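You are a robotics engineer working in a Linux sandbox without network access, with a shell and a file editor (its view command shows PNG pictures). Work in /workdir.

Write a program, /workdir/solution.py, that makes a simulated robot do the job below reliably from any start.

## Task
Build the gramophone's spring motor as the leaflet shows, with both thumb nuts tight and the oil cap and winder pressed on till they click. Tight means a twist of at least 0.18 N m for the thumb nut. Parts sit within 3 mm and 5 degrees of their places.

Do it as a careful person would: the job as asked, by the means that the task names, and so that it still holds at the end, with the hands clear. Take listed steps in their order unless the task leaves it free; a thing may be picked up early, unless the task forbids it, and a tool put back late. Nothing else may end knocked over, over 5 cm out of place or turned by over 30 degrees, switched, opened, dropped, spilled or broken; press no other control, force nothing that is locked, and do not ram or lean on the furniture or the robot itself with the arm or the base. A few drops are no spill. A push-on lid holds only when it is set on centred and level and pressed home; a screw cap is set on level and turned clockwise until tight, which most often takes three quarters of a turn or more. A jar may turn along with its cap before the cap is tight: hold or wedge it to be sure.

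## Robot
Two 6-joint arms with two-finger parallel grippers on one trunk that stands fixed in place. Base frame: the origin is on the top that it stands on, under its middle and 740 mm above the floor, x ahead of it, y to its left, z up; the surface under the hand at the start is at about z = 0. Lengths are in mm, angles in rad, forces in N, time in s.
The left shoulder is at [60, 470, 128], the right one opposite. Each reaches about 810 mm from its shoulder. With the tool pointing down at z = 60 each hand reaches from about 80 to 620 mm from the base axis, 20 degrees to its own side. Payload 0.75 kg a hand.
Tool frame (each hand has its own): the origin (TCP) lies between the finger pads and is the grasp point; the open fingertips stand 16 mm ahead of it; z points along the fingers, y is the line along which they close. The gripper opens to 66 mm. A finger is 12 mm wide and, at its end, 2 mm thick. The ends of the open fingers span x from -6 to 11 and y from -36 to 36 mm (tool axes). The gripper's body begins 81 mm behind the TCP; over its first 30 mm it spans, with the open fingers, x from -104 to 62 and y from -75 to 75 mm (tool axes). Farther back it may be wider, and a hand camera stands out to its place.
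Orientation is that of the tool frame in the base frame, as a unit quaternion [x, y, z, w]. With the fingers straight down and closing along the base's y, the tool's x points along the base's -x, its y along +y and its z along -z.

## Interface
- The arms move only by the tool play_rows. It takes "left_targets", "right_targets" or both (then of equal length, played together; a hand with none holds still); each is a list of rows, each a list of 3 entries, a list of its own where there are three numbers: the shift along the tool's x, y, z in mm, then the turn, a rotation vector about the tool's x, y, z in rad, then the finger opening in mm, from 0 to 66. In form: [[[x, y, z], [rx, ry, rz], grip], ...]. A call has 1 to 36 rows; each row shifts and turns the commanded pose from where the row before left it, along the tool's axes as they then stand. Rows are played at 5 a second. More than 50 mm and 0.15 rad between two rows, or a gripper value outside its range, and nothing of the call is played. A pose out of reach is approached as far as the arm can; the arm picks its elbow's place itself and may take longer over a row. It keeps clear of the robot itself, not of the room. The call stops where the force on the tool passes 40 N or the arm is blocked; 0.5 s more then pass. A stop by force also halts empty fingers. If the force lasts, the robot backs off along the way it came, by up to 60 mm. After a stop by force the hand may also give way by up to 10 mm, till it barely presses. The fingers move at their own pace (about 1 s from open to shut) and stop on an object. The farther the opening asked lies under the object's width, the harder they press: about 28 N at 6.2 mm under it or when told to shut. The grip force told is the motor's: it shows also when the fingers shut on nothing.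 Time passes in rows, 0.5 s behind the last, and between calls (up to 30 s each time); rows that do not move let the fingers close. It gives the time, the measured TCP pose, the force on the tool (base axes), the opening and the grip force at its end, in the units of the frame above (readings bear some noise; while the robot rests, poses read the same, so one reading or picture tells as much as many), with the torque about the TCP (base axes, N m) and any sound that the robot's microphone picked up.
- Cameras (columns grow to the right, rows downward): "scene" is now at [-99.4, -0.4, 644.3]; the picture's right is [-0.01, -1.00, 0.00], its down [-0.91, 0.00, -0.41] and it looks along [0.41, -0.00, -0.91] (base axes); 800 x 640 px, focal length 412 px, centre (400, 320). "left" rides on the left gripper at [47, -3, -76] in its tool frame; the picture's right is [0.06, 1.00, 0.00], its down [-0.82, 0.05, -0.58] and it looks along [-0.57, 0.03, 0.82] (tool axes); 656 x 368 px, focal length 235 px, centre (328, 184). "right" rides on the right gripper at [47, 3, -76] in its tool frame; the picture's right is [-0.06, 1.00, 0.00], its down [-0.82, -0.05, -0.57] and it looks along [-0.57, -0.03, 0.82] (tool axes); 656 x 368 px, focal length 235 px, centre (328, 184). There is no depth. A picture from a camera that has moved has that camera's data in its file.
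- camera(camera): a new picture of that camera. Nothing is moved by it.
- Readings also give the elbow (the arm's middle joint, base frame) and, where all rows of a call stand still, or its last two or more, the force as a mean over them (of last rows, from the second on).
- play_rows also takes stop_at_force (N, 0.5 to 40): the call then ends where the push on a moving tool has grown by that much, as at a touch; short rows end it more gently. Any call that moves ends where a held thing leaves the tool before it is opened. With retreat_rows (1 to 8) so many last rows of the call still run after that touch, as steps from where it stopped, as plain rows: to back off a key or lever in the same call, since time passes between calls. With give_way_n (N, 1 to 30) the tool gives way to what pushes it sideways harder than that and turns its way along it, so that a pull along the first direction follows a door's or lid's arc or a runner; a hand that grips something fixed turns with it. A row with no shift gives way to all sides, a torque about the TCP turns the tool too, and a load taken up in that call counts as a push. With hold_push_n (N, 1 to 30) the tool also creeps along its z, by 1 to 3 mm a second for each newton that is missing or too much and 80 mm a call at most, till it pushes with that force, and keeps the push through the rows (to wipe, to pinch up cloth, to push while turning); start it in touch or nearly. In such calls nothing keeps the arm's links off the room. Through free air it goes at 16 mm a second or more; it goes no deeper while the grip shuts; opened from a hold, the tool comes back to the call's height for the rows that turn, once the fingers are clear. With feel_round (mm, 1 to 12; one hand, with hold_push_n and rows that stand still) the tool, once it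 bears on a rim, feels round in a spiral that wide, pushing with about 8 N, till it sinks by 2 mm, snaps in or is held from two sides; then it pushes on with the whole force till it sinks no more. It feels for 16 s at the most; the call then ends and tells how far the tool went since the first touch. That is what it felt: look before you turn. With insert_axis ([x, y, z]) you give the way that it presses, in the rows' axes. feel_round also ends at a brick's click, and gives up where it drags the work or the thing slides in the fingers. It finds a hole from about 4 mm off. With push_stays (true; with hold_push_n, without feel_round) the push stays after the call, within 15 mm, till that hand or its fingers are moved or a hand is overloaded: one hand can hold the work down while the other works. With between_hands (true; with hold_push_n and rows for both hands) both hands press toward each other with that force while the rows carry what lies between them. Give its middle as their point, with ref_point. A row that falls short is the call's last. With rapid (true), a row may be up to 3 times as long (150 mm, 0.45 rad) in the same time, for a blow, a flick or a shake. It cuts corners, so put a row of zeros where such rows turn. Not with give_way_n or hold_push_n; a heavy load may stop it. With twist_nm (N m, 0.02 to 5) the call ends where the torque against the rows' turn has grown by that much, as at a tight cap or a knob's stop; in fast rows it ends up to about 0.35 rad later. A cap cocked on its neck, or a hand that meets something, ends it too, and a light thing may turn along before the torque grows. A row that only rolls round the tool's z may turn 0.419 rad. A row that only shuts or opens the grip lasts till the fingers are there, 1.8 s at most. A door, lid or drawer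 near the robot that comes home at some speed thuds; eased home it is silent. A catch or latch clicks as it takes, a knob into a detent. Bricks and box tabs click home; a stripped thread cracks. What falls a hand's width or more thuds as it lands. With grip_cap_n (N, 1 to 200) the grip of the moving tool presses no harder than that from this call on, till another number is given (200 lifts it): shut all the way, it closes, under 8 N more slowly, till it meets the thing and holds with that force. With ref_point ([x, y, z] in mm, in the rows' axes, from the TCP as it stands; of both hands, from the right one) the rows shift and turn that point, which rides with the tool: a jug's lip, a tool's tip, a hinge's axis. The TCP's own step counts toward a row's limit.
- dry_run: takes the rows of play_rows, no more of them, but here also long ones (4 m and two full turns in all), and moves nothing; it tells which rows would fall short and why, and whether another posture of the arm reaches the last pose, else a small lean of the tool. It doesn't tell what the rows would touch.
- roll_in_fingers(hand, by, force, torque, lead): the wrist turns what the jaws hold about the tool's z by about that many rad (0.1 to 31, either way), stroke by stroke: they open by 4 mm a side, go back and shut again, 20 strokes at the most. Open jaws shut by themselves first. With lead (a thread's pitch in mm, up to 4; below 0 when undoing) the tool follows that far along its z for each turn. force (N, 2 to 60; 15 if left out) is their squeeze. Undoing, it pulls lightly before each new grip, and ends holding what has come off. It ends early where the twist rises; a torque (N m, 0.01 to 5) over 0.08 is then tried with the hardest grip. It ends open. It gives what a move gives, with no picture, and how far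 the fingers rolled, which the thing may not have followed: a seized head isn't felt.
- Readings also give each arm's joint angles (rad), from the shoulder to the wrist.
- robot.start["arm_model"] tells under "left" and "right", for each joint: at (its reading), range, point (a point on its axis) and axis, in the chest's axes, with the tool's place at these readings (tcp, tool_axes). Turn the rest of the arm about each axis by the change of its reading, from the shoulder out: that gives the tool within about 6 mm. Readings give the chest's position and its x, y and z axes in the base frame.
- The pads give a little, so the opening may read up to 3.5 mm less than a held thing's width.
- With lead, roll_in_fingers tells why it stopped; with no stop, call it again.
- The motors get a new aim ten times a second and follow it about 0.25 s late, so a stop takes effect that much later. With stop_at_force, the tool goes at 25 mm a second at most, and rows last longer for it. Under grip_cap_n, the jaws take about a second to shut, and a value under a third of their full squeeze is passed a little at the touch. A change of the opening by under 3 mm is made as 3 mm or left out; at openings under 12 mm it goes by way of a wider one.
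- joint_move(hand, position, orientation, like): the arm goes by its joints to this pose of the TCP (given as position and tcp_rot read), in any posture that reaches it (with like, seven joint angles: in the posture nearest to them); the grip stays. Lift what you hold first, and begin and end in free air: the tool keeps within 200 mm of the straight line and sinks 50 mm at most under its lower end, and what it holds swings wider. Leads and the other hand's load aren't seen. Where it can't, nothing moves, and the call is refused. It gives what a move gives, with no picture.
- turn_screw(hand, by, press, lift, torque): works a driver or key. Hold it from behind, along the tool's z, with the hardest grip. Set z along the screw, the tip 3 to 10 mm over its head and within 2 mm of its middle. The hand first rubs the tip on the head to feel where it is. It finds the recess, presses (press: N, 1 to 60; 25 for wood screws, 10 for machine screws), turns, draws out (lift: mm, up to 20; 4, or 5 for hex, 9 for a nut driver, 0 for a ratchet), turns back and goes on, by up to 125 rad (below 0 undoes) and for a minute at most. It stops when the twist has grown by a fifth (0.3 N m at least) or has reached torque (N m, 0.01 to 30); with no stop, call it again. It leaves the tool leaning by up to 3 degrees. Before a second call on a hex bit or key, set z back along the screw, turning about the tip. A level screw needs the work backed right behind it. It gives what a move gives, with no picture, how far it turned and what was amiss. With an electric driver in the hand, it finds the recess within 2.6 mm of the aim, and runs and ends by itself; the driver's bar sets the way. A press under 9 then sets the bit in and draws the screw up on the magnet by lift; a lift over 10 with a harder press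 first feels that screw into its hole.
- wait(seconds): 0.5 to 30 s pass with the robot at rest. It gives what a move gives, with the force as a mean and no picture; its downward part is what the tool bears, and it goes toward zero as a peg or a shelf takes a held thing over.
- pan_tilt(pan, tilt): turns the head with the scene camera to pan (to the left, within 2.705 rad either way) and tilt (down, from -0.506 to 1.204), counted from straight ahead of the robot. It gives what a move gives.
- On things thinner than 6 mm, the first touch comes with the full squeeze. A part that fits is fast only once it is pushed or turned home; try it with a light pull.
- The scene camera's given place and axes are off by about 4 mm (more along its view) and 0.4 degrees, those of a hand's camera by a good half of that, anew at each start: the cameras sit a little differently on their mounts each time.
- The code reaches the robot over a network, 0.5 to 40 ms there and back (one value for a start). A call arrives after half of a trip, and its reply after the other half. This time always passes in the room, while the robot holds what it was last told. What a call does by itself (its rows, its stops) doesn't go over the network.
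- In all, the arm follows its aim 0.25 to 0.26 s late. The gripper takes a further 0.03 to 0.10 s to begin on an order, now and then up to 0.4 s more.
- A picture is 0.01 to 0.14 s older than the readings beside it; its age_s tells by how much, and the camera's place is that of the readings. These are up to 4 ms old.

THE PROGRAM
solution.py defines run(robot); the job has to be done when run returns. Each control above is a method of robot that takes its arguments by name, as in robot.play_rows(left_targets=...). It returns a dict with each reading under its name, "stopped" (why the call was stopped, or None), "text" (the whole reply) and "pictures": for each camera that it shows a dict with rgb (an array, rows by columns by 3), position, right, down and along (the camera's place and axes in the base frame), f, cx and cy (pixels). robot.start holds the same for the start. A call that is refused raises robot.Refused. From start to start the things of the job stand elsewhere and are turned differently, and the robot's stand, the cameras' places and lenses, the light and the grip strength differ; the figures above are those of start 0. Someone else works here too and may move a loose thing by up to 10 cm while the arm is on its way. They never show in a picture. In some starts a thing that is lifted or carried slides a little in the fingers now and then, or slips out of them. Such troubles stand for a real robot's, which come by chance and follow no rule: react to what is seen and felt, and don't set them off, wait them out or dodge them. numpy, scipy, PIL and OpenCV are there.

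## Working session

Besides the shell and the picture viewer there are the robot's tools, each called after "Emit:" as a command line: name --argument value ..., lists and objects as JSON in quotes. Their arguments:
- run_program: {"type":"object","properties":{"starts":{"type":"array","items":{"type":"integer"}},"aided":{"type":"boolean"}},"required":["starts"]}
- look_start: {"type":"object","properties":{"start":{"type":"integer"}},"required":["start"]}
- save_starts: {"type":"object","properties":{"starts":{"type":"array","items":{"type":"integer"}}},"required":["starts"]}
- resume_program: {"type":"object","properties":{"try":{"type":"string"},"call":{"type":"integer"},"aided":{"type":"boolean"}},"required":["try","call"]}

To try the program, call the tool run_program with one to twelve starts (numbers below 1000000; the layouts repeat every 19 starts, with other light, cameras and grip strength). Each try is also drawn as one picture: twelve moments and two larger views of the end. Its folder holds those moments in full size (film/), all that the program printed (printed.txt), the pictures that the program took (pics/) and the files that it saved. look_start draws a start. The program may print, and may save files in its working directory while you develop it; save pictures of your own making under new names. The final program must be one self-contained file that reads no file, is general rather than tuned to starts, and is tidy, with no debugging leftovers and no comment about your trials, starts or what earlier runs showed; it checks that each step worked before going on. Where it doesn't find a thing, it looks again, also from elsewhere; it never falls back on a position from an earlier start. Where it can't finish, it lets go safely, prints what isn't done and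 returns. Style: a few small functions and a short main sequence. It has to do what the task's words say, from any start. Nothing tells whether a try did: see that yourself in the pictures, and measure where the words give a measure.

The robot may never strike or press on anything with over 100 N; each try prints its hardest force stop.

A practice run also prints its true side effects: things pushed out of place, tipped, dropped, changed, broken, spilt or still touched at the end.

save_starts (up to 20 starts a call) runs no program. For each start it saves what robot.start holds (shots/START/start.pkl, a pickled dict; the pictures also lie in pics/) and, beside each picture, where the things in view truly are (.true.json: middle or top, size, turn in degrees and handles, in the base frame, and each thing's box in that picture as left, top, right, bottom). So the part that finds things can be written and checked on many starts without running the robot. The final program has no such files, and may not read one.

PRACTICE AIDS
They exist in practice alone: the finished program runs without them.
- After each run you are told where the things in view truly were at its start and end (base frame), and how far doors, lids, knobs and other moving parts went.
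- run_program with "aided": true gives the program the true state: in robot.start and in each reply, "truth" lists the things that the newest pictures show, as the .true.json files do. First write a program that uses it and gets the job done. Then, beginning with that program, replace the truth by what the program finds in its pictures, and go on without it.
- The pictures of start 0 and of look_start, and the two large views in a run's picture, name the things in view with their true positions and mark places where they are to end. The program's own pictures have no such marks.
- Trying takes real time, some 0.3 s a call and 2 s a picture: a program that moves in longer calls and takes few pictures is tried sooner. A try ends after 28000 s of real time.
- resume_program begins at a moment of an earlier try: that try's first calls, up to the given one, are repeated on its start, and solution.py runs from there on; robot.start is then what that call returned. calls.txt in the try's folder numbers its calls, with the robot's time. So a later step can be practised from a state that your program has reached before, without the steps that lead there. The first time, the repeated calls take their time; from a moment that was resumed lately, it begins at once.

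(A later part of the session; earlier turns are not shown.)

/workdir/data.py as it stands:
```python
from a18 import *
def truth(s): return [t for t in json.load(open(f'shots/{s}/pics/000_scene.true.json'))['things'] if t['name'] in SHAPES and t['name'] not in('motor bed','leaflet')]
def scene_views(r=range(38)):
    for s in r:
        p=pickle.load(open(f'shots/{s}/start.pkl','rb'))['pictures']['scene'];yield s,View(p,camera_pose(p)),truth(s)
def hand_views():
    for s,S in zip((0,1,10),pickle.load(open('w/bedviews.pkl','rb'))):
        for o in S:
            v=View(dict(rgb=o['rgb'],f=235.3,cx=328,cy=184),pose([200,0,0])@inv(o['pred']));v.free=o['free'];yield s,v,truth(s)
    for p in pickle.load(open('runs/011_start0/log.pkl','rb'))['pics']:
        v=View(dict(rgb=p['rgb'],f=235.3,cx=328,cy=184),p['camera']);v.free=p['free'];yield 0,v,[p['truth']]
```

```bash
cd /workdir && cat job.py
```

```text
from room import *
from calib import *

# ---------------------------------------------------------------- planning moves

Step = namedtuple("Step", "name post seat")
STEPS = [Step("fibre wheel", 3, 18), Step("spring barrel", 1, 18), Step("ratchet", 1, 43), Step("brass wheel", 2, 18),
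         Step("governor", 4, 18), Step("pillar", 0, 18), Step("pillar", 5, 18), Step("motor bridge", 3, 60),
         Step("rubber cushion", 0, 69), Step("rubber cushion", 5, 69), Step("thumb nut", 0, 78), Step("thumb nut", 5, 78),
         Step("winder", 1, 69), Step("turntable hub", 3, 69), Step("oil cap", 4, 69)]

# Where a standing part is taken from above, and a lying one from its side: height on the part, and width there.
TOP_GRIPS = {"fibre wheel": (30, 17), "spring barrel": (19, 54), "ratchet": (7, 21), "brass wheel": (28, 44),
             "governor": (35, 17), "pillar": (32, 18), "motor bridge": (5, 28), "rubber cushion": (6, 20),
             "thumb nut": (6.5, 26), "turntable hub": (6, 30), "oil cap": (10, 16), "winder": (26, 4)}
SIDE_GRIPS = {"winder": (8, 18), "governor": (7, 13.4), "brass wheel": (10, 12), "pillar": (9, 18)}
PAD = np.array([3.5, 0, 12])
PRESSED = ("winder", "oil cap")
TRAVEL_HEIGHT = 160
REACH = 555


def grip_of(name, T):
    return (TOP_GRIPS if upright(T) else SIDE_GRIPS)[name]


def opening_for(name, T):
    return min(66, grip_of(name, T)[1] + 22)


def panel(x0, x1, half_y, z0, z1):
    xz = np.linspace([x0, z0], [x1, z1], int(abs(x1 - x0) / 12) + 2)
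    return [[x, y, z] for x, z in xz for y in np.linspace(-half_y, half_y, int(half_y / 6) + 2)]


# The gripper's rail, the housing on one side of it, the camera on the other, and the wrist.
HAND_BODY = np.vstack([panel(-42, 34, 75, -77, -77), panel(-42, 34, 75, -115, -115), panel(-80, -42, 27, -77, -77),
                       panel(-106, -80, 27, -95, -77), panel(-106, -42, 27, -140, -140), panel(34, 62, 14, -66, -66),
                       ring(40, -150), ring(50, -240)])


def hand_points(opening):
    """Points on the outside of the gripper, in the tool frame."""
    fingers = [[x, side * (opening / 2 + y), 16 - back] for back in range(0, 90, 6) for side in (1, -1)
               for x in np.linspace(-1 - 0.37 * back, min(9 + 0.2 * back, 22), 3) for y in (0, min(2.5 + 0.45 * back, 28))]
    return np.vstack([fingers, HAND_BODY])


def skin(name):
    """Points all over the outside of a part."""
    points = CLOUDS[name]
    return np.vstack([points * [s, 1, 1] for s in np.linspace(0, 1, 12 if name == "motor bridge" else 2)])


def clearance(maps, points):
    """By how many of the growing margins the points stay clear of everything."""
    at = cells(points)
    return sum(bool((points[:, 2] > heights[at]).all()) for heights in maps)


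def within_reach(arm, tool):
    return norm((apply(tool, -200 * Z) - arm.shoulder)[:2]) < REACH


def grasps(name, T):
    """Tool poses that take a part at pose T, each with how far it is from the plainest grasp."""
    point = apply(T, Z * grip_of(name, T)[0])
    if upright(T):
        yaws = heading(T[:3, 0]) + np.arange(0, 6.2, np.pi if name in ("winder", "motor bridge") else np.pi / 12)
        options = [(yaw, lean, 2 * abs(lean) + 2 * bool(lean)) for yaw in yaws for lean in (0, 0.25, -0.25, 0.5, -0.5)]
    else:
        options = [(heading(way * T[:3, 2]) + skew, way * (np.arcsin(T[2, 2]) + lean), 4 * abs(skew) + abs(lean - 0.2) - way)
                   for way in (1, -1) for skew in (0, -0.15, 0.15, -0.3, 0.3) for lean in (0, 0.15, 0.3, 0.5)]
    pad = PAD * [0.4, 1, 1] if name == "thumb nut" else PAD
    for yaw, lean, cost in options:
        yield hand_down(point, yaw) @ pose(turn=-Y * lean) @ pose(-pad), cost


class Bench:
    """The robot's two arms and what is known of the table before them."""

    def __init__(self, robot):
        self.robot = robot
        self.arms = [Arm(robot, side) for side in ("left", "right")]
        self.fixed = np.zeros(GRID.shape[:2], np.float32)
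        self.levels, self.bed, self.scene_camera = self.fixed, None, None
        self.mounted, self.loose, self.unknown, self.close_ups = [], [], [], []

    def other(self, arm):
        return self.arms[arm is self.arms[0]]

    def obstacles(self, without=None, points=np.zeros((0, 3))):
        """Maps of the height of everything on the table, grown by ever wider margins."""
        things = self.mounted + [thing for thing in self.loose + self.unknown if thing is not without]
        solids = [apply(thing.pose, piece) for thing in things for _, piece in SHAPES[thing.name]]
        heights = height_map(solids + ([] if self.bed is None else bed_solids(self.bed)))
        np.maximum.at(heights, cells(points), points[:, 2])
        heights = np.max([heights, self.fixed, self.levels + 6 * (self.levels == BOARD_TOP)], 0)
        return [cv2.dilate(heights - 5 * (heights == 0), disc(radius)) for radius in (1, 2, 3, 5)]

    def route(self, arm, goals, maps):
        """A path through free air to the first goal and straight on through the others; None if there is none."""
        last = arm.solve(goals[-1])
        tail = None if last is None else arm.straight(last, goals[-2::-1] if len(goals) > 1 else [])
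        if tail is None:
            return None
        start, points = arm.q + arm.zero, hand_points(arm.opening)
        if arm.held:
            points = np.vstack([points, apply(arm.hold, skin(arm.held))])
        halfway = (start + tail[-1]) / 2
        hubs = [arm.solve(hand_down([230, arm.sign * y, z], 0)) for y, z in ((200, 190), (230, 250), (330, 230))]
        detours = [[halfway - [0, lift, 0, 0, 0, 0]] for lift in (0, 0.08)] + [[np.r_[q[:5], halfway[5]]] for q in hubs]
        for detour in detours:
            stations = [start, *detour, tail[-1]]
            path = [start] + [q for a, b in zip(stations, stations[1:]) for q in arm.sweep(a, b)[1:]]
            clear = all(clearance(maps[-1:], apply(arm.chain(q)[0], points) - 8 * Z) for q in path[2:-2])
            if clear and arm.allows(path + tail[-2::-1]):
                return path
        return None

    def approach(self, arm, tool):
        """The pose at travelling height from which the tool comes down to a pose."""
        high = at_height(tool, max(tool[2, 3], TRAVEL_HEIGHT))
        outward = (apply(high, -200 * Z) - arm.shoulder) * [1, 1, 0]
        return moved(high, -unit(outward) * max(0, norm(outward) - 540))

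    def go(self, arm, *goals, maps=None):
        """Travels to the first goal if the arm can also go on from there through the others."""
        high = self.approach(arm, goals[0])
        path = self.route(arm, [high, *goals], maps or self.obstacles())
        if path is None:
            return False
        if not arm.follow(path):
            raise Setback("the arm was stopped on its way")
        arm.sync(arm.aim)
        arm.move(goals[0])
        return True

    def rise(self, arm, back=0):
        clear = moved(arm.pose, -arm.pose[:3, 2] * back) if not arm.held else moved(arm.pose, Z * back)
        arm.move(clear, step=15)
        arm.move(self.approach(arm, clear))

    def park(self, arm):
        goal = hand_down([270, arm.sign * 440, 190], 0)
        if norm(gap(arm.pose, goal)[:3]) > 25 and not self.go(arm, goal):
            raise Setback("no way to the arm's resting place")

    def overview(self):
        """The scene camera's picture with both arms out of the way."""
        for arm in self.arms:
            self.park(arm)
        reply = self.robot.camera(camera="scene")
        self.truth = reply.get("truth")  #dev
        picture = reply["pictures"]["scene"]
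        view = View(picture, camera_pose(picture) if self.scene_camera is None else self.scene_camera)
        view.maps = evidence(view)
        self.fixed = fixtures(self.arms, find_leaflet(view)[1])
        return view

    def missing(self):
        """The small parts that are still to be mounted."""
        return [step.name for step in STEPS[len(self.mounted):] if step.name in SMALL_PARTS]

    def solids(self):
        known = self.mounted + [thing for thing in self.loose if thing.name not in SMALL_PARTS]
        return robot_feet(self.arms) + bed_solids(self.bed) + [apply(thing.pose, CLOUDS[thing.name]) for thing in known]

    def survey(self):
        view = self.overview()
        self.levels = ledges(view, self.fixed, self.bed)
        done = [thing.name for thing in self.mounted]
        self.loose = [] if "motor bridge" in done else find_bridge(view, self.fixed, self.levels)
        found = sightings(view, self.fixed, self.levels, self.solids(), sorted(set(self.missing())))
        parts, self.unknown = share_out(self.close_ups + found, self.missing())
        self.loose += parts
        if self.truth:  #dev
            err = lambda t: min([norm((middle(i.name, i.pose) - t['centre'])[:2]) for i in self.loose + self.mounted if i.name == t['name']] + [999])  #dev
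            note('survey', len(found), [(t['name'], t['centre'], t['tilt'], int(err(t))) for t in self.truth if t['name'] in TOP_GRIPS and err(t) > 7], [(t.name, t.pose[:2, 3].round()) for t in self.unknown])  #dev

    def forget(self, thing):
        self.loose = [other for other in self.loose if other is not thing]
        self.close_ups = [ranked for ranked in self.close_ups if distance(ranked[0], thing) > 16]

    def seat(self, step, yaw, z):
        """The pose of a step's part on its post, with its underside at height z."""
        return self.bed @ pose([0, 0 if step.name == "motor bridge" else POSTS[step.post, 1], z], Z * yaw)

    def arms_for(self, step):
        return [arm for arm in self.arms if within_reach(arm, hand_down(self.seat(step, 0, 0)[:3, 3], 0))]


# ---------------------------------------------------------------- taking and setting down

def room_for(thing, tool, maps):
    points = hand_points(opening_for(thing.name, thing.pose))
    return clearance(maps, np.vstack([apply(tool, points - Z * back) for back in (0, 35, 70)]))


def ranked_grasps(thing, arms, takers, maps, failed=()):
    """The grasps that clear everything, the best first: roomy, plain, in sight, and by an arm that suits the step."""
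    ranked = []
    for tool, cost in grasps(thing.name, thing.pose):
        room = room_for(thing, tool, maps)
        for arm in arms if room else ():
            q = arm.solve(tool) if within_reach(arm, tool) else None
            if q is not None:
                sight_line = np.linspace(middle(thing.name, thing.pose), apply(tool, arm.mount[:3, 3]), 25)[3:]
                hidden = 3 - min(clearance(maps, sight_line), 3)
                wrong_arm = (arm in takers) != upright(thing.pose)
                tried = sum(norm(gap(tool, other)[3:]) < 0.6 for other in failed)
                faults = [4, 1.5, 0.5, 0][room - 1] + hidden + 2 * wrong_arm + 2 * tried + 0.3 * abs(q[5]) + abs(q[3])
                ranked.append((cost + faults, arm, tool))
    return [(arm, tool) for _, arm, tool in sorted(ranked, key=lambda option: option[0])]


def reach_for(bench, thing, arms, takers, failed=(), others=np.zeros((0, 3))):
    """Brings the best placed hand to a little way off its grasp. Gives the arm and the grasp."""
    maps, everything = bench.obstacles(thing, others), bench.obstacles(None, others)
    for arm, tool in ranked_grasps(thing, arms, takers, maps, failed)[:60]:
        arm.grip = opening_for(thing.name, thing.pose)
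        if bench.go(arm, tool @ pose(-Z * 70), tool, maps=everything):
            note('reach', thing.name, arm.side, thing.pose[:3, 3], 'yaw', np.degrees(yaw_of(tool)), 'lean', np.degrees(np.arccos(-tool[2, 2])), 'room', room_for(thing, tool, maps))  #dev
            return arm, tool
    raise Setback(f"neither hand can get at the {thing.name}")


def inspect(bench, arm, thing):
    """Makes sure by the hand's camera what a thing is and how it lies, and where its neighbours are."""
    view = arm.look()
    bench.forget(thing)
    for i, other in enumerate(bench.loose):
        if distance(other, thing) < 80:
            score, T = match(view, other.name, other.pose, 8)
            bench.loose[i] = other._replace(pose=T) if score > 0.45 else other
    if thing.name in SMALL_PARTS:
        pixel, names = view.pixels(middle(thing.name, thing.pose)), sorted(set(bench.missing()))
        ranked = identify(view, pixel, 16, bench.levels, names, doubt=0.03)
        bench.close_ups.insert(0, ranked if ranked[0].score > 0.3 else [Thing(name, thing.pose, 0) for name in names])
    else:
        ways = [refine(view, thing.name, match(view, thing.name, turned(thing.name, thing.pose, a), 15)[1]) for a in (0, np.pi)]
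        ranked = [Thing(thing.name, T, score) for score, T in sorted(ways, key=lambda way: -way[0])]
    seen = next(other for other in ranked if other.name == thing.name)
    note('inspect', thing.name, gap(thing.pose, seen.pose) * [1, 1, 1, 57, 57, 57], [f"{t.name[:7]}{'' if upright(t.pose) else '~'}{t.pose[2, 3]:.0f}:{t.score:.2f}" for t in ranked[:4]])  #dev
    if seen.score < max(0.3, 0.85 * ranked[0].score):
        raise Setback(f"the {thing.name} isn't where it was seen")
    bench.loose.append(seen)
    return seen


def sight(arm, thing, reach):
    """The thing's pose as the hand's camera sees it now."""
    view = arm.look()
    score, T = refine(view, thing.name, match(view, thing.name, thing.pose, reach)[1])
    note('sight', score, gap(thing.pose, T)[[0, 1, 5]] * [1, 1, 57])  #dev
    if score < 0.25:
        raise Setback(f"the {thing.name} isn't where it was seen")
    return thing._replace(pose=T)


def following(tool, old, new):
    """The tool's pose moved along with the thing that it is to take."""
    if old.name in ("winder", "motor bridge") or not upright(old.pose):
        return new.pose @ inv(old.pose) @ tool
    return moved(tool, gap(old.pose, new.pose)[:3])


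def still(arm, count):
    return [[[0, 0, 0], [0, 0, 0], arm.grip]] * count


def feel_table(arm):
    """How much higher than reckoned the table lies under the fingertips."""
    arm.call(still(arm, 8), hold_push_n=3)
    height = apply(arm.pose, np.vstack(finger_points(arm.opening)))[:, 2].min()
    note('table at', height, arm.force, arm.reply['stopped'])  #dev
    arm.sync()
    return height


def close_on(arm, thing, tool):
    """From a little way off: homes in on the thing, shuts the fingers and checks the width that they hold."""
    arm.move(tool @ pose(-Z * 32), step=15)
    seen = sight(arm, thing, 8)
    tool, thing = following(tool, thing, seen), seen
    arm.settle(tool @ pose(-Z * 32), PAD, lateral=2, vertical=5)
    low = apply(tool, PAD)[2] < 9
    arm.move(moved(tool, Z * 4 * low), step=10)
    if low:
        lift = Z * feel_table(arm)
        if abs(lift[2]) > 6:
            raise Setback(f"the fingers met something beside the {thing.name}")
        tool, thing = moved(tool, lift), thing._replace(pose=moved(thing.pose, lift))
    for _ in range(4):
        arm.settle(tool, PAD, lateral=1.0, vertical=1.2)
        seen = sight(arm, thing, 6)
        tool, thing = following(tool, thing, seen), seen
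        if norm(gap(arm.pose, tool)[:2]) < 2:
            break
    height, width = grip_of(thing.name, thing.pose)
    hold = inv(arm.pose) @ thing.pose
    arm.set_grip(0)
    note('closed', arm.opening, width, hold[:3, 3])  #dev
    if not width - 3.5 < arm.opening < width + 1.5:
        arm.set_grip(opening_for(thing.name, thing.pose))
        raise Setback(f"the fingers didn't get the {thing.name}")
    arm.held, arm.hold, arm.width = thing.name, squared(hold, height, thing), arm.opening


def squared(hold, height, thing):
    """A part's pose in the hand once the fingers have centred it and set its axis square to them."""
    axis, point = unit(hold[:3, 2] * [1, 0, 1]), apply(hold, Z * height) * [1, 0, 1]
    across = np.cross(Y, axis) if upright(thing.pose) else Y
    across = across * np.sign(across @ hold[:3, 0] or 1)
    T = pose(point - axis * height)
    T[:3, :3] = np.c_[across, np.cross(axis, across), axis]
    return T


def pick_up(bench, thing, takers, failed):
    """Takes a thing from the table, planning anew if it doesn't lie as it seemed to. Gives the arm that holds it."""
    for _ in range(4):
        arm, tool = reach_for(bench, thing, bench.arms, takers, failed)
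        failed.append(tool)
        before, thing = thing, inspect(bench, arm, thing)
        alike = thing.pose[:3, 2] @ before.pose[:3, 2] > 0.96
        tool, planned = following(tool, before, thing), tool
        if alike and norm(gap(tool, planned)[3:]) < 0.3 and room_for(thing, tool, bench.obstacles(thing)):
            close_on(arm, thing, tool)
            bench.forget(thing)
            bench.rise(arm, 40)
            check_hold(arm)
            failed.pop()
            return arm
        failed.pop()
        bench.rise(arm)
    raise Setback(f"the {thing.name} doesn't look the same from two sides")


def check_hold(arm):
    if abs(arm.opening - arm.width) > 2.5:
        name, arm.held = arm.held, None
        raise Setback(f"the {name} slipped out of the fingers")


def let_go(bench, arm):
    arm.held = None
    arm.set_grip(arm.opening + 16)
    bench.rise(arm, 30)


def hand_over(bench, giver, takers):
    """Turns a part that was taken lying upright, and has the other hand take it from above."""
    taker, name = bench.other(giver), giver.held
    bench.park(taker)
    place = np.array([230, taker.sign * 110, 220])
    for skew in giver.sign * np.array([0.35, -0.35, 0, 0.7, -0.7]):
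        T = pose(place, Z * (heading(place - giver.shoulder) + skew - heading(giver.hold[2, :2])))
        tool = T @ inv(giver.hold)
        if bench.go(giver, tool, tool @ pose(-Z * 60)):
            break
    else:
        raise Setback("the hands can't meet")
    note('present', skew, giver.q)  #dev
    giver.settle(tool, lateral=5, vertical=5)
    check_hold(giver)
    fingers = np.vstack([hand_points(giver.opening) + shift for shift in (0, 2 * X, 3 * Z)])
    thing = Thing(name, giver.pose @ giver.hold, 1)
    _, tool = reach_for(bench, thing, [taker], takers, others=apply(giver.pose, fingers))
    seen = sight(taker, thing, 15)
    close_on(taker, seen, following(tool, thing, seen))
    giver.held = None
    giver.set_grip(giver.opening + 20)
    giver.move(giver.pose @ pose(-Z * 60), step=15)
    bench.park(giver)
    check_hold(taker)
    return taker


def set_aside(bench, arm, takers):
    """Stands the held part on a free spot of the table, where one of the takers can get it straight from above."""
    maps, name = bench.obstacles(), arm.held
    free = cv2.distanceTransform(np.uint8(maps[0] < 0), cv2.DIST_L2, 5) * CELL
    spots = GRID[::5, ::5].reshape(-1, 3)
    spots = spots[(spots[:, 0] > 100) & (spots[:, 0] < 350) & (abs(spots[:, 1]) < 300)]
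    spots = [s for s in spots if any(within_reach(taker, hand_down(s, 0)) for taker in takers)]
    cost = [norm(s - bench.bed[:3, 3]) / 15 + abs(s[1]) / 15 - min(free[cells(s)], 45) for s in spots]
    points = hand_points(min(66, arm.opening + 16))
    for spot in [spots[i] for i in np.argsort(cost)]:
        for turn in (0, 0.5, -0.5, 1, -1, 1.57, -1.57, 2.3, -2.3):
            now = arm.hold
            T = pose(spot, Z * (heading(spot - arm.shoulder) + turn - yaw_of(inv(now))))
            tool = T @ inv(now)
            if not within_reach(arm, tool) or clearance(maps, apply(T, skin(name))) < 4 or clearance(maps, apply(tool, points)) < 3:
                continue
            thing = Thing(name, T, 1)
            later = ranked_grasps(thing, takers, takers, maps)
            if later and later[0][1][2, 2] < -0.99 and bench.go(arm, moved(tool, Z * 25), tool):
                note('set aside', name, spot, turn)  #dev
                check_hold(arm)
                arm.settle(moved(tool, Z * 12), lateral=4, vertical=4)
                arm.move(moved(tool, -Z * 5), step=4)
                note('   down', (arm.pose @ arm.hold)[:3, 3], arm.force)  #dev
                arm.sync()
                let_go(bench, arm)
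                bench.loose.append(thing)
                return
    raise Setback(f"there is no room to set the {name} down")


# ---------------------------------------------------------------- mounting

def mount(bench, arm, step):
    """Threads the held part onto its post and seats it."""
    top, bridge = POSTS[step.post, 2], step.name == "motor bridge"
    yaw = min([np.pi / 2] if bridge else [np.pi / 2, -np.pi / 2],
              key=lambda yaw: arm.sign * (bench.seat(step, yaw, 0) @ inv(arm.hold))[0, 1] * -1)
    hole = X * POSTS[step.post, 1] * bridge

    def tool_at(z):
        return bench.seat(step, yaw, z) @ inv(arm.hold)

    def height():
        return apply(arm.pose @ arm.hold, hole)[2]

    def where(tag):  #dev
        note(tag, gap(bench.seat(step, yaw, top), arm.pose @ arm.hold)[[0, 1, 3, 4, 5]] * [1, 1, 57, 57, 57], 'z', height(), 'F', arm.force, arm.opening, *[(k, v) for k, v in arm.reply.items() if v is not None and k != 't' and not k.startswith(('left', 'right', 'chest', 'head', 'truth', 'text', 'pict', 'stops'))])  #dev

    if not bench.go(arm, tool_at(top + 14), tool_at(step.seat)):
        raise Setback("no way to the post")
    check_hold(arm)
    view = arm.look()
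    s, T = match(view, step.name, arm.pose @ arm.hold, 8)  #dev
    note('in hand', s, (inv(arm.pose) @ T - arm.hold)[:3, 3])  #dev
    arm.move(tool_at(top + 4), step=5)
    arm.settle(tool_at(top + 4), apply(arm.hold, hole))
    where('near')  #dev
    arm.sink(height() - top + 9)
    where('sunk')  #dev
    if height() > top - 4:
        arm.call(still(arm, 2), hold_push_n=4, feel_round=5)
        where('felt')  #dev
        arm.sync()
    if step.name == "thumb nut":
        arm.look()  #dev
        for n in range(3):
            arm.read(bench.robot.roll_in_fingers(hand=arm.side, by=20, force=15, torque=0.25, lead=1.0))
            where('rolled')  #dev
            arm.look()  #dev
        arm.sync()
    else:
        arm.move(tool_at(step.seat - 3), step=8)
        where('seated')  #dev
        if step.name in PRESSED:
            arm.look()  #dev
            for push in (12, 22, 30):
                arm.call(still(arm, 12), hold_push_n=push)
                where('pressed')  #dev
                if 'click' in arm.reply['text']:
                    break
        arm.sync()
    let_go(bench, arm)
    arm.look()  #dev
    bench.mounted.append(Thing(step.name, bench.seat(step, yaw, step.seat), 1))


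def prepare(bench):
    """Finds the bed, and calibrates both arms and all three cameras by it."""
    for arm in bench.arms:
        arm.sync()
        bench.park(arm)
        arm.find_fingers()
    view = bench.overview()
    score, bed = find_bed(view)
    for a in bench.arms: a.move(hand_down([300, a.sign * 330, 200], -a.sign * .8))
    c = calibrate(bench.arms, bed)
    bench.bed = c.bed
    seen, _, found = fit(view, bed, bed_outline, [5, 5, 2, 0.002, 0.002, 0.01])
    bench.scene_camera = bench.bed @ inv(seen) @ view.camera
    note('bed', twist_of(c.bed) * [1, 1, 1, 57, 57, 57], [round(float(s[2]), 2) for s in c.sights], found, gap(view.camera, bench.scene_camera) * [1, 1, 1, 57, 57, 57])  #dev


def carry_out(bench, step):
    takers, failed = bench.arms_for(step), []
    for _ in range(6):
        try:
            bench.survey()
            things = [thing for thing in bench.loose if thing.name == step.name]
            if not things:
                raise Setback("not found")
            thing = max(things, key=lambda t: t.pose[1, 3] * np.sign(POSTS[step.post, 1]) + 1000 * min(t.score, 0.4))
            arm = pick_up(bench, thing, takers, failed)
            if abs(arm.hold[2, 2]) < 0.7:
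                arm = hand_over(bench, arm, takers)
            if arm in takers and arm.hold[2, 2] < -0.99:
                return mount(bench, arm, step)
            set_aside(bench, arm, takers)
        except Setback as trouble:
            note('SETBACK', trouble); print('SETBACK', step.name, trouble)  #dev
            for arm in bench.arms:
                if arm.held:
                    raise
                bench.rise(arm, 30)
    raise Setback(f"the {step.name} couldn't be mounted")
```

```bash
cd /workdir && cat pv.py a27.py a22.py; ls runs; cat show.py
```

```text
# usage: pv.py run cols idx... ; list if no idx
import sys;from show import *
P=pickle.load(open(f'runs/{sys.argv[1]}/log.pkl','rb'))['pics']
if len(sys.argv)<3:
    print(' '.join(f"{i}:{p['tag'][2:22]}|" for i,p in enumerate(P) if i>13))
else:
    full=sys.argv[2][0]=='f'
    tile([crop(P[int(i)]['rgb'],i+P[int(i)]['tag'][:40],*(((0,0,656,368),.75) if full else ())) for i in sys.argv[3:]],int(sys.argv[2].lstrip('f')))
# offline planning test on scene shots
from data import *
from job import *
import types,time
class Fake:
    Refused=KeyError
    def __init__(s,n): s.start=pickle.load(open(f'shots/{n}/start.pkl','rb'))
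    def dry_run(s,**k): return dict(text='ok')
def job(a):
    s,v,ts=a;b=Bench(Fake(s));v.maps=evidence(v);b.bed=find_bed(v)[1];b.fixed=fixtures(b.arms,find_leaflet(v)[1]);b.levels=ledges(v,b.fixed,b.bed)
    n,lab,st,_=cv2.connectedComponentsWithStats(np.uint8(v.maps['plate']>.5))
    v.maps['odd']*=1-cv2.dilate(np.uint8(np.isin(lab,[i for i in range(1,n) if st[i,1]<100 and st[i,4]>1500])),disc(4))
    b.loose=find_bridge(v,b.fixed,b.levels);P,b.unknown=share_out(sightings(v,b.fixed,b.levels,b.solids(),SMALL_PARTS),b.missing());b.loose+=P;out=[]
    for step in STEPS:
        for a in b.arms: a.q=a.solve(hand_down([270,a.sign*440,190],0));a.aim=a.q
        takers=b.arms_for(step);T=[t for t in b.loose if t.name==step.name]
        if not T: out.append('NOT SEEN '+step.name);b.mounted.append(Thing(step.name,b.seat(step,1.57,step.seat),1));continue
        t=max(T,key=lambda t:t.pose[1,3]*np.sign(POSTS[step.post,1]));maps=b.obstacles(t);ev=b.obstacles();ok=0
        for k,(arm,tool) in enumerate(ranked_grasps(t,b.arms,takers,maps)[:60]):
            back=tool@pose(-Z*70)
            if b.route(arm,[b.approach(arm,back),back,tool],ev): ok=1;break
        if not ok: out.append(f'FAIL {step.name} {t.pose[:2,3].round()} cands{len(ranked_grasps(t,b.arms,takers,maps))} {[(o.name[:5],*(middle(o.name,o.pose)-t.pose[:3,3])[:2].astype(int).tolist()) for o in b.loose+b.unknown if o is not t and distance(o,t)<50]}')
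        else:
            lean=np.degrees(np.arccos(min(1,-tool[2,2])));r=room_for(t,tool,maps)
            if k or r<3: out.append(f"{step.name[:6]} k{k} r{r} l{lean:.0f}")
            
        b.forget(t);b.mounted.append(Thing(step.name,b.seat(step,1.57,step.seat),1))
    return f"{s}: "+'; '.join(out)
from multiprocessing import Pool
cv2.setNumThreads(1)
print(Bench(Fake(0)).arms[0].limits.round(2).tolist())
for o in Pool(2).map(job,list(scene_views(eval(sys.argv[1])))): print(o)
from data import *
from room import *
import time,types
NAMES=SMALL_PARTS+['pillar','rubber cushion','thumb nut']
def job(a):
    s,v,ts=a;t0=time.time()
    v.maps=evidence(v);arms=[types.SimpleNamespace(shoulder=np.array([60,y,128.])) for y in(470,-470)]
    sc,bed=find_bed(v);sl,leaf=find_leaflet(v);fixed=fixtures(arms,leaf);lv=ledges(v,fixed,bed)
    n,lab,st,_=cv2.connectedComponentsWithStats(np.uint8(v.maps['plate']>.5))
    arm=np.isin(lab,[i for i in range(1,n) if st[i,1]<100 and 0<1 and st[i,4]>1500]);v.maps['odd']*=1-cv2.dilate(np.uint8(arm),disc(4))
    B=find_bridge(v,fixed,lv)
    F=sightings(v,fixed,lv,robot_feet(arms)+bed_solids(bed)+[apply(b.pose,CLOUDS[b.name]) for b in B],list(dict.fromkeys(NAMES)))
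    I,extra=share_out(F,NAMES);I+=B
    im=v.rgb[...,::-1].copy();out=[f'MISS leaflet {sl:.2f}']*int(sl<.2);errs=[];low=[]
    off=np.median([min(((middle(i.name,i.pose)-t['centre'])[:2] for i in I),key=norm) for t in ts],0)
    for t in ts:
        c=[i for i in I if i.name==t['name']];d=[norm((middle(i.name,i.pose)-t['centre'])[:2]-off) for i in c]
        if not c or min(d)>12: out.append(f"MISS {t['name']} {t['centre'][:2]} {np.round(d)} {[round(i.score,2) for i in c]}");continue
        i=c[np.argmin(d)];errs.append(min(d));low.append((round(i.score,2),i.name[:7]))
        if t['name']=='motor bridge':
            e=np.degrees(wrap(heading(i.pose[:,0])-np.radians(t['yaw'])))
            out+=[f"br {e:.0f}"]*int(abs(e)<178)
        if upright(i.pose)!=(t['tilt']<5): out.append(f"TILT {t['name']}")
        if abs(middle(i.name,i.pose)[2]-t['centre'][2])>4: out.append(f"LEVEL {t['name']}")
    for i in I+extra: cv2.polylines(im,[silhouette(v,apply(i.pose,CLOUDS[i.name]))],True,(255,0,0) if any(i is k for k in I) else (0,0,255))
    for r in F: cv2.circle(im,tuple(np.int32(v.pixels(middle(r[0].name,r[0].pose)))),2,(255,0,255),-1)
    top=from_above(v,im).astype('u1');top[(fixed>0)&(cv2.erode(fixed,disc(1))==0)]=(0,0,255);top[(lv>0)&(cv2.erode(lv,disc(1))==0)]=(0,255,0)
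    return f"{s} n{len(F)} e{max(errs+[0]):.0f} {min(low+[(9,)])} {' '.join(out)} {[(e.name[:4],round(e.score,2),*e.pose[:2,3].astype(int).tolist()) for e in extra][:3]} {time.time()-t0:.0f}s",top[::-1,::-1][40:-20,30:-30]
from multiprocessing import Pool
cv2.setNumThreads(1)
O=Pool(2).map(job,list(scene_views(eval(sys.argv[1]))))
for o in O:
  if any(k in o[0] for k in('MISS','LEVEL','TILT','br ','[(')): print(o[0].replace('np.float64','').replace('np.float32',''))
tile([cv2.resize(o[1],None,fx=1.35,fy=1.35) for o in O][:6],3)

print([int(o[0].split()[1][1:]) for o in O],O[0][0][-4:])
002_start13
003_start17
004_start1
005_start0
005_start16
006_start17
006_start3
007_start0
007_start1
007_start10
007_start2
007_start4
007_start6
008_start0
008_start1
008_start10
009_start10
010_start0
011_start0
012_start0
013_start0
013_start8
import pickle,sys,cv2,numpy as np
def tile(ims,cols,out='w/m.png'):
    ims=list(ims)
    while len(ims)%cols: ims.append(ims[0]*0)
    cv2.imwrite(out,np.vstack([np.hstack(ims[i:i+cols]) for i in range(0,len(ims),cols)]))
def crop(rgb,tag='',box=(208,40,448,260),k=1.5):
    im=cv2.resize(np.ascontiguousarray(rgb[box[1]:box[3],box[0]:box[2],::-1]),None,fx=k,fy=k,interpolation=cv2.INTER_CUBIC)
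    cv2.putText(im,tag,(3,12),0,.45,(0,255,255),1);return im
if __name__=='__main__':
    P=pickle.load(open(sys.argv[1]+'/log.pkl','rb'))['pics']
    tile([crop(p['rgb'],p['tag']) for p in P if any(p['tag'].endswith(t) for t in sys.argv[3:])],int(sys.argv[2]))
```

View /workdir/start0/pics/000_scene.png

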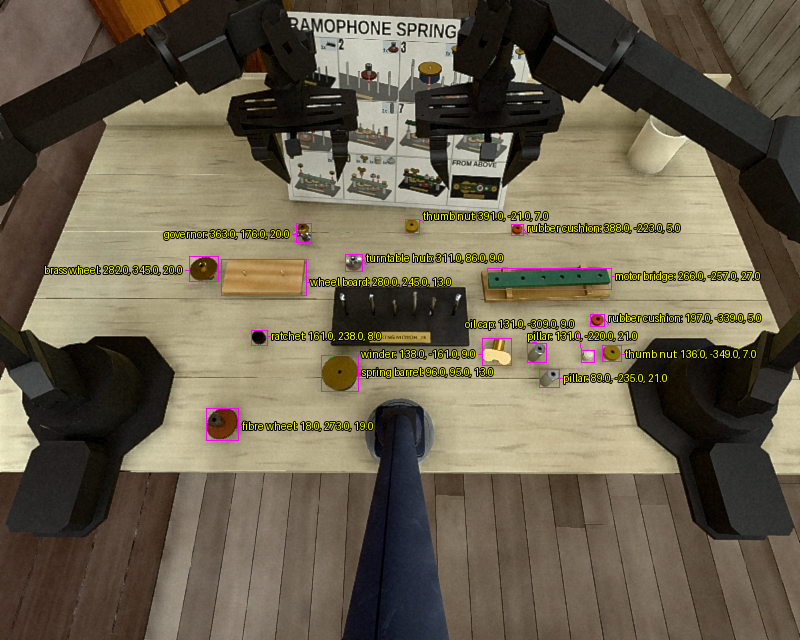

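Emit:
run_program --starts '[0,8]' --aided true

```text
start 0: the program ran to its end; ended at 448 s after 366 calls; force stops 0; side effects: gm bridge is still touched; picture: runs/015_start0/film.png
truly, at the start (base frame, mm): fibre wheel middle [18.0, 273.0, 19.0], turned 120.0 degrees; spring barrel middle [96.0, 95.0, 13.0], turned -15.0 degrees; brass wheel middle [282.0, 345.0, 20.0], turned -173.0 degrees; ratchet middle [161.0, 238.0, 8.0], turned -18.0 degrees; governor middle [363.0, 176.0, 20.0], turned 136.0 degrees; motor bridge middle [266.0, -257.0, 27.0], turned -87.0 degrees; pillar middle [89.0, -235.0, 21.0], turned -4.0 degrees; rubber cushion middle [197.0, -339.0, 5.0], turned -19.0 degrees; pillar middle [131.0, -220.0, 21.0], turned -170.0 degrees; rubber cushion middle [388.0, -223.0, 5.0], turned -20.0 degrees; turntable hub middle [311.0, 86.0, 9.0], turned -33.0 degrees; thumb nut middle [136.0, -349.0, 7.0], turned -10.0 degrees; thumb nut middle [391.0, -21.0, 7.0], turned 88.0 degrees; oil cap middle [131.0, -309.0, 9.0], turned -166.0 degrees; winder middle [138.0, -161.0, 9.0], turned -103.0 degrees; wheel board middle [280.0, 245.0, 13.0], turned -90.0 degrees
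truly, at the end (base frame, mm): fibre wheel middle [200.0, -23.0, 37.0], turned 135.0 degrees; spring barrel middle [200.0, 45.0, 31.0], turned -45.0 degrees; brass wheel middle [200.0, 9.0, 38.0], turned 127.0 degrees; ratchet middle [200.0, 45.0, 51.0], turned -48.0 degrees; governor middle [197.0, -53.0, 38.0], turned 90.0 degrees; motor bridge middle [264.0, -259.0, 147.0], turned -87.0 degrees; pillar middle [200.0, -90.0, 39.0], turned 12.0 degrees; rubber cushion middle [197.0, -339.0, 5.0], turned -19.0 degrees; pillar middle [200.0, 90.0, 39.0], turned 178.0 degrees; rubber cushion middle [388.0, -223.0, 5.0], turned -20.0 degrees; turntable hub middle [311.0, 86.0, 9.0], turned -33.0 degrees; thumb nut middle [136.0, -349.0, 7.0], turned -10.0 degrees; thumb nut middle [391.0, -21.0, 7.0], turned 88.0 degrees; oil cap middle [131.0, -309.0, 9.0], turned -166.0 degrees; winder middle [138.0, -161.0, 9.0], turned -103.0 degrees; bridge rest middle [266.0, -257.0, 11.0], turned -87.0 degrees
SETBACK motor bridge the motor bridge isn't where it was seen
SETBACK motor bridge no way to the post
Traceback (most recent call last):
  File "solution.py", line 9, in run
    note('=====',step.name,step.post);carry_out(b,step)
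                                      ~~~~~~~~~^^^^^^^^
  File "/workdir/job.py", line 496, in carry_out
    return mount(bench, arm, step)
  File "/workdir/job.py", line 430, in mount
    raise Setback("no way to the post")
core.Setback: no way to the post

start 8: the program ran to its end; ended at 163 s after 112 calls; force stops 0; side effects: gm fibre is still touched; picture: runs/015_start8/film.png
truly, at the start (base frame, mm): fibre wheel middle [329.0, 70.0, 19.0], turned -62.0 degrees; spring barrel middle [177.0, 212.0, 13.0], turned 92.0 degrees; brass wheel middle [45.0, 204.0, 20.0], turned 115.0 degrees; ratchet middle [67.0, 182.0, 8.0], turned 171.0 degrees; governor middle [345.0, 279.0, 20.0], turned -115.0 degrees; motor bridge middle [269.0, -284.0, 27.0], turned -89.0 degrees; pillar middle [318.0, -60.0, 21.0], turned -74.0 degrees; rubber cushion middle [105.0, -197.0, 5.0], turned 116.0 degrees; pillar middle [359.0, -313.0, 21.0], turned 66.0 degrees; rubber cushion middle [55.0, 69.0, 5.0], turned -37.0 degrees; turntable hub middle [130.0, 345.0, 9.0], turned -131.0 degrees; thumb nut middle [170.0, -159.0, 7.0], turned 128.0 degrees; thumb nut middle [320.0, -122.0, 7.0], turned 64.0 degrees; oil cap middle [203.0, -239.0, 9.0], turned -3.0 degrees; winder middle [80.0, -58.0, 9.0], turned -92.0 degrees; leaflet middle [502.0, 17.0, 133.0], turned -83.0 degrees
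truly, at the end (base frame, mm): fibre wheel middle [334.0, -21.0, 129.0], turned -66.0 degrees; spring barrel middle [177.0, 212.0, 13.0], turned 92.0 degrees; brass wheel middle [45.0, 204.0, 20.0], turned 115.0 degrees; ratchet middle [67.0, 182.0, 8.0], turned 171.0 degrees; governor middle [345.0, 279.0, 20.0], turned -115.0 degrees; motor bridge middle [269.0, -284.0, 27.0], turned -89.0 degrees; pillar middle [318.0, -60.0, 21.0], turned -74.0 degrees; rubber cushion middle [105.0, -197.0, 5.0], turned 116.0 degrees; pillar middle [359.0, -313.0, 21.0], turned 66.0 degrees; rubber cushion middle [55.0, 69.0, 5.0], turned -37.0 degrees; turntable hub middle [130.0, 345.0, 9.0], turned -131.0 degrees; thumb nut middle [170.0, -159.0, 7.0], turned 128.0 degrees; thumb nut middle [320.0, -122.0, 7.0], turned 64.0 degrees; oil cap middle [203.0, -239.0, 9.0], turned -3.0 degrees; winder middle [80.0, -58.0, 9.0], turned -92.0 degrees; leaflet middle [502.0, 17.0, 133.0], turned -83.0 degrees
SETBACK fibre wheel the fibre wheel isn't where it was seen
SETBACK fibre wheel the fibre wheel isn't where it was seen
SETBACK fibre wheel no way to the post
Traceback (most recent call last):
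  File "solution.py", line 9, in run
    note('=====',step.name,step.post);carry_out(b,step)
                                      ~~~~~~~~~^^^^^^^^
  File "/workdir/job.py", line 496, in carry_out
    return mount(bench, arm, step)
  File "/workdir/job.py", line 430, in mount
    raise Setback("no way to the post")
core.Setback: no way to the post
```

```bash
cd /workdir && cat runs/015_start0/log.txt | cut -c1-260; echo; echo ------; cat runs/015_start8/log.txt | cut -c1-260
```

```text
bed [200.2  -2.8   0.    0.    0.   -0.7] [0.99, 0.99, 0.99, 0.98, 0.99, 0.86, 0.87, 0.95, 1.0, 0.99, 0.97, 0.99, 0.97, 0.98] 1.0 [-0.4  0.1  7.1 -0.  -0.1 -0.1]
===== fibre wheel 3
survey 41 [] [('pillar', array([145.,  -8.]))]
reach fibre wheel left [ 21.7 272.3  -0. ] yaw -105.0 lean 0.0 room 4
inspect fibre wheel [1.2 0.2 0.  0.  0.  0. ] ['fibre w-0:0.70', 'pillar-0:0.52', 'ratchet-0:0.41', 'thumb n-0:0.38']
sight 0.51 [-0.7  0.6  0. ]
sight 0.42 [-0.1 -0.2  0. ]
closed 15.8 17 [ 3.7  0.1 43. ]
in hand 0.34 [-2.2  0.4 -0. ]
near [ 0.4  0.4  0.1 -0.4  0.1] z 97.55 F [ 1.  -4.9  1.7] 15.8
sunk [ 0.6  0.3  1.1 -0.1  0.2] z 84.27 F [-0.4  2.2  0.8] 15.8
seated [ 0.   0.7  0.2 -0.1  0.1] z 16.91 F [ 1.1  0.1 13.9] 15.8
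===== spring barrel 1
survey 38 [] []
reach spring barrel left [97.2 93.5 -0. ] yaw -60.0 lean 0.0 room 4
inspect spring barrel [1.  1.2 0.  0.  0.  0. ] ['spring -0:0.76', 'brass w~6:0.34', 'brass w-0:0.27', 'rubber -0:0.27']
sight 0.66 [-0.4 -0.2  0. ]
sight 0.54 [-0.7 -0.1  0. ]
closed 52.6 54 [ 3.5 -0.6 31.1]
in hand 0.45 [-0.6  0.  -0. ]
settle gave up [-1.2  0.4  1.8]
near [-0.2  1.4  0.3 -0.  -0.3] z 87.02 F [-0.7  1.8 -2.2] 52.6
sunk [-0.   0.8  1.2  0.3 -0.3] z 78.93 F [ 0.8  0.5 -1.2] 52.6
seated [ 0.6  0.4  0.3  0.1 -0. ] z 17.58 F [-1.1  1.9 14.5] 52.6
===== ratchet 1
survey 38 [] []
reach ratchet left [164.1 235.7  -0. ] yaw -60.0 lean 0.0 room 4
inspect ratchet [0.4 0.3 0.  0.  0.  0. ] ['ratchet-0:0.75', 'rubber -0:0.46', 'pillar-0:0.42', 'oil cap0:0.27']
sight 0.6 [-0.4 -0.2  0. ]
table at 0.52 [-0.8 -0.8 10.5] None
sight 0.5 [-0.2  0.2  0. ]
closed 20.2 21 [ 3.8  0.3 18.3]
in hand 0.46 [0.7 0.2 0. ]
near [-0.5 -0.   0.3  0.  -0.1] z 88.72 F [ 0.2 -0.7  1.9] 20.2
sunk [ 0.  -0.3  1.   0.4 -0.2] z 75.39 F [ 1.3 -2.7  2.9] 20.2
seated [ 0.7 -0.8  0.1 -0.   0. ] z 43.43 F [ 0.5 -0.8 15.1] 20.2
===== brass wheel 2
survey 34 [] []
reach brass wheel left [285.9 341.6  -0. ] yaw -30.0 lean 0.0 room 4
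inspect brass wheel [-0.9 -0.3  0.   0.   0.   0. ] ['brass w-0:0.79', 'rubber -0:0.46', 'oil cap0:0.34', 'brass w~6:0.33']
sight 0.69 [ 0.5 -0.3  0. ]
sight 0.59 [-0.   0.4  0. ]
closed 43.9 44 [ 3.5  1.  41. ]
in hand 0.54 [-1.7  0.2 -0. ]
near [ 0.3  0.5  0.  -0.1  0.1] z 71.65 F [ 0.7 -4.2  1. ] 43.9
sunk [-0.   1.7  1.2  0.3  0.1] z 58.75 F [-0.2 -1.5  1.9] 43.9
seated [ 0.3 -0.1  0.1 -0.  -0.1] z 16.08 F [ 0.6 -0.9 12.4] 43.9
===== governor 4
survey 30 [] []
reach governor left [366.9 173.6   0. ] yaw -44.24 lean 0.0 room 4
inspect governor [-0.3 -0.5 -0.   0.   0.  -0. ] ['governo-0:0.79', 'rubber -0:0.55', 'thumb n-0:0.46', 'pillar-0:0.40']
sight 0.81 [ 0.2  0.2 -0. ]
sight 0.8 [-0.1 -0.1 -0. ]
closed 16.9 17 [ 3.6  0.1 47. ]
in hand 0.44 [-0.3  0.2 -0. ]
near [-0.2  0.2  0.1  0.  -0. ] z 82.1 F [ 0.9 -3.9 -2.3] 16.9
sunk [ 0.3  0.1  1.2  0.  -0. ] z 69.43 F [-2.2  5.5 -0.3] 16.9
seated [ 0.1 -0.3 -0.2 -0.   0.2] z 16.76 F [ 1.8 -6.   9.7] 16.9
===== pillar 0
survey 28 [] []
reach pillar right [ 127.8 -222.1   -0. ] yaw 45.0 lean 0.0 room 4
inspect pillar [-0.1 -0.9  0.   0.   0.   0. ] ['pillar-0:0.63', 'rubber -0:0.49', 'turntab-0:0.37', 'oil cap0:0.28']
sight 0.63 [ 0.4 -0.4  0. ]
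sight 0.68 [-0.2  0.3  0. ]
closed 16.8 18 [ 3.7  0.2 44.6]
set aside pillar [315.   0.   0.] 0
   down [315.8   0.4  -1.5] [ 1.   1.8 12.7]
survey 27 [] []
reach pillar left [315.7  -0.4  -0. ] yaw -60.0 lean 0.0 room 4
inspect pillar [-0.1 -0.1  0.   0.   0.   0. ] ['pillar-0:0.64', 'rubber -0:0.45', 'turntab-0:0.32', 'pillar~9:0.24']
sight 0.67 [-0.  -0.2  0. ]
sight 0.73 [ 0.2 -0.3  0. ]
closed 17.1 18 [ 3.   0.2 43.2]
in hand 0.7 [0.2 0.4 0. ]
near [ 0.1  0.1 -0.1 -0.1  0.2] z 93.22 F [ 1.1 -1.8 -0.4] 17.1
sunk [-1.4  0.9  0.9  0.3  0.1] z 88.32 F [-1.9  6.3 12.5] 17.1
felt [-0.2  0.1  1.9  0.8 -0.3] z 33.98 F [-1.9 -2.9  2.1] 17.1 ('the left tool went since the first touch', [1.6, -1.4, -54.4])
seated [ 0.  -1.  -0.2  0.1  0.2] z 16.78 F [ 0.5 -3.4  6.3] 17.1
===== pillar 5
survey 29 [] []
reach pillar right [  86.2 -236.6   -0. ] yaw 75.0 lean 0.0 room 4
inspect pillar [ 0.1 -0.5  0.   0.   0.   0. ] ['pillar-0:0.62', 'rubber -0:0.49', 'turntab-0:0.36', 'thumb n-0:0.25']
sight 0.64 [-0.2 -0.3  0. ]
sight 0.61 [-0.1  0.   0. ]
closed 16.8 18 [ 3.4  0.4 44. ]
in hand 0.36 [-1.2  0.   0. ]
near [-0.2  0.2  0.3  0.1  0.3] z 93.79 F [ 0.4  1.7 -0.7] 16.8
sunk [-0.4 -1.7 -1.5  0.9  0.1] z 79.43 F [-0.5 -1.7 -0.4] 16.6
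seated [ 0.1 -0.9 -0.2  0.2  0.1] z 16.71 F [-1.  -1.9 10.9] 16.6
===== motor bridge 3
survey 24 [] []
reach motor bridge right [ 264.2 -261.4   22. ] yaw -87.95 lean 0.0 room 4
inspect motor bridge [-1.4  0.7  0.   0.   0.   0. ] ['motor b22:0.49', 'motor b22:0.45']
sight 0.41 [-0.3  0.1 -0.2]
sight 0.25 [ 0.1 -0.2 -0. ]
SETBACK the motor bridge isn't where it was seen
survey 26 [] []
reach motor bridge right [ 263.7 -261.6   22. ] yaw -87.93 lean 0.0 room 4
inspect motor bridge [-1.2  0.8  0.   0.   0.  -0.2] ['motor b22:0.49', 'motor b22:0.45']
sight 0.41 [0.2 0.3 0. ]
sight 0.27 [-0.1 -0.2  0. ]
closed 27.8 28 [ 2.8 -0.6 17.6]
SETBACK no way to the post

------
bed [211.7   0.8   0.    0.    0.    0.3] [0.96, 0.95, 0.95, 0.97, 1.0, 0.85, 0.87, 0.99, 0.98, 1.0, 0.95, 0.99, 0.96, 0.97] 1.0 [ 9.1 -6.4 -3.1 -0.   0.   0.4]
===== fibre wheel 3
survey 70 [('fibre wheel', [329.0, 70.0, 19.0], 0, 13), ('spring barrel', [177.0, 212.0, 13.0], 0, 10), ('brass wheel', [45.0, 204.0, 20.0], 0, 9), ('ratchet', [67.0, 182.0, 8.0], 0, 9), ('governor', [345.0, 279.0, 20.0], 0, 11), ('motor bridge', [269.0, -284.
reach fibre wheel left [342.   72.6  -0. ] yaw -60.0 lean 0.0 room 4
inspect fibre wheel [-1.7 -1.1  0.   0.   0.   0. ] ['fibre w-0:0.74', 'pillar-0:0.59', 'ratchet-0:0.44', 'thumb n-0:0.43']
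sight 0.03 [-5.  -9.7  0. ]
SETBACK the fibre wheel isn't where it was seen
survey 71 [('fibre wheel', [335.0, -18.0, 19.0], 0, 89), ('spring barrel', [177.0, 212.0, 13.0], 0, 10), ('brass wheel', [45.0, 204.0, 20.0], 0, 9), ('ratchet', [67.0, 182.0, 8.0], 0, 9), ('governor', [345.0, 279.0, 20.0], 0, 11), ('motor bridge', [269.0, -284
reach fibre wheel left [340.3  71.4  -0. ] yaw -15.0 lean 0.0 room 4
inspect fibre wheel [  6.9 -16.8   0.    0.    0.    0. ] ['oil cap0:0.04', 'spring -0:0.03', 'thumb n-0:0.03', 'pillar~9:0.03']
SETBACK the fibre wheel isn't where it was seen
survey 69 [('fibre wheel', [335.0, -18.0, 19.0], 0, 13), ('spring barrel', [177.0, 212.0, 13.0], 0, 10), ('brass wheel', [45.0, 204.0, 20.0], 0, 9), ('ratchet', [67.0, 182.0, 8.0], 0, 9), ('governor', [345.0, 279.0, 20.0], 0, 11), ('motor bridge', [269.0, -284
reach fibre wheel right [348.1 -16.5  -0. ] yaw 60.0 lean 0.0 room 4
inspect fibre wheel [-1.7 -0.5  0.   0.   0.   0. ] ['fibre w-0:0.73', 'pillar-0:0.57', 'ratchet-0:0.39', 'thumb n-0:0.38']
sight 0.6 [0.1 0.4 0. ]
sight 0.47 [ 0.2 -0.1  0. ]
closed 15.8 17 [ 3.   0.4 42.8]
SETBACK no way to the post
```

```bash
cd /workdir && ls -la --time-style=full-iso runs/015_start0 runs/015_start8 | cut -c24-; ls --time-style=full-iso -l runs/015_start0/pics | sed -n '2p;$p' | cut -c24-; head -5 runs/015_start0/calls.txt; tail -22 runs/015_start0/calls.txt | cut -c1-200; tail -12 runs/015_start8/calls.txt | cut -c1-200; ls runs | tail -4
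```

```text
nt     4096 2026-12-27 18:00:41.536064012 +0000 .
nt     4096 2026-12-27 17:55:13.028050156 +0000 ..
nt     7621 1970-01-01 00:00:00.000000000 +0000 calls.txt
nt     4096 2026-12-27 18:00:41.480064009 +0000 film
nt  1340101 1970-01-01 00:00:00.000000000 +0000 film.png
nt 56172109 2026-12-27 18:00:25.484063335 +0000 log.pkl
nt     5073 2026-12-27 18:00:25.488511778 +0000 log.txt
nt     4096 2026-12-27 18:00:21.651648643 +0000 pics
nt      489 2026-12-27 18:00:25.441620384 +0000 printed.txt
nt      471 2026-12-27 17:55:11.133321004 +0000 solution.py



nt     4096 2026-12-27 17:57:22.800055629 +0000 .
nt     4096 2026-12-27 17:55:13.028050156 +0000 ..
nt     2185 1970-01-01 00:00:00.000000000 +0000 calls.txt
nt     4096 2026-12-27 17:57:22.752055627 +0000 film
nt  1460596 1970-01-01 00:00:00.000000000 +0000 film.png
nt 19369069 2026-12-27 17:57:12.332055188 +0000 log.pkl
nt     3235 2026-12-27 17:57:12.336110355 +0000 log.txt
nt     4096 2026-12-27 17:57:09.070688029 +0000 pics
nt      546 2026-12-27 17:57:12.322347425 +0000 printed.txt
nt      471 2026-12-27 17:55:13.036763075 +0000 solution.py
t    195 1970-01-01 00:00:00.000000000 +0000 000_left.json
t 358527 1970-01-01 00:00:00.000000000 +0000 398_right.png
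1 0.8 s joint_move
2 0.8 s dry_run
3 3.9 s play_rows
4 4.6 s joint_move
5 5.3 s play_rows
345 423.1 s play_rows
346 423.9 s joint_move
347 424.6 s play_rows
348 424.6 s dry_run
349 428.3 s play_rows
350 429.0 s joint_move
351 429.8 s play_rows
352 429.8 s camera
353 433.5 s dry_run
354 437.2 s play_rows
355 437.9 s joint_move
356 438.9 s play_rows
357 438.9 s camera
358 440.6 s play_rows
359 440.6 s camera
360 442.5 s play_rows
361 442.5 s camera
362 444.4 s play_rows
363 445.5 s play_rows
364 446.6 s play_rows
365 447.6 s play_rows
366 448.3 s play_rows
101 153.8 s play_rows
102 154.5 s play_rows
103 155.2 s play_rows
104 155.9 s play_rows
105 156.7 s play_rows
106 157.4 s play_rows
107 157.4 s camera
108 158.8 s play_rows
109 159.9 s play_rows
110 161.0 s play_rows
111 162.1 s play_rows
112 162.9 s play_rows
013_start0
013_start8
015_start0
015_start8
```

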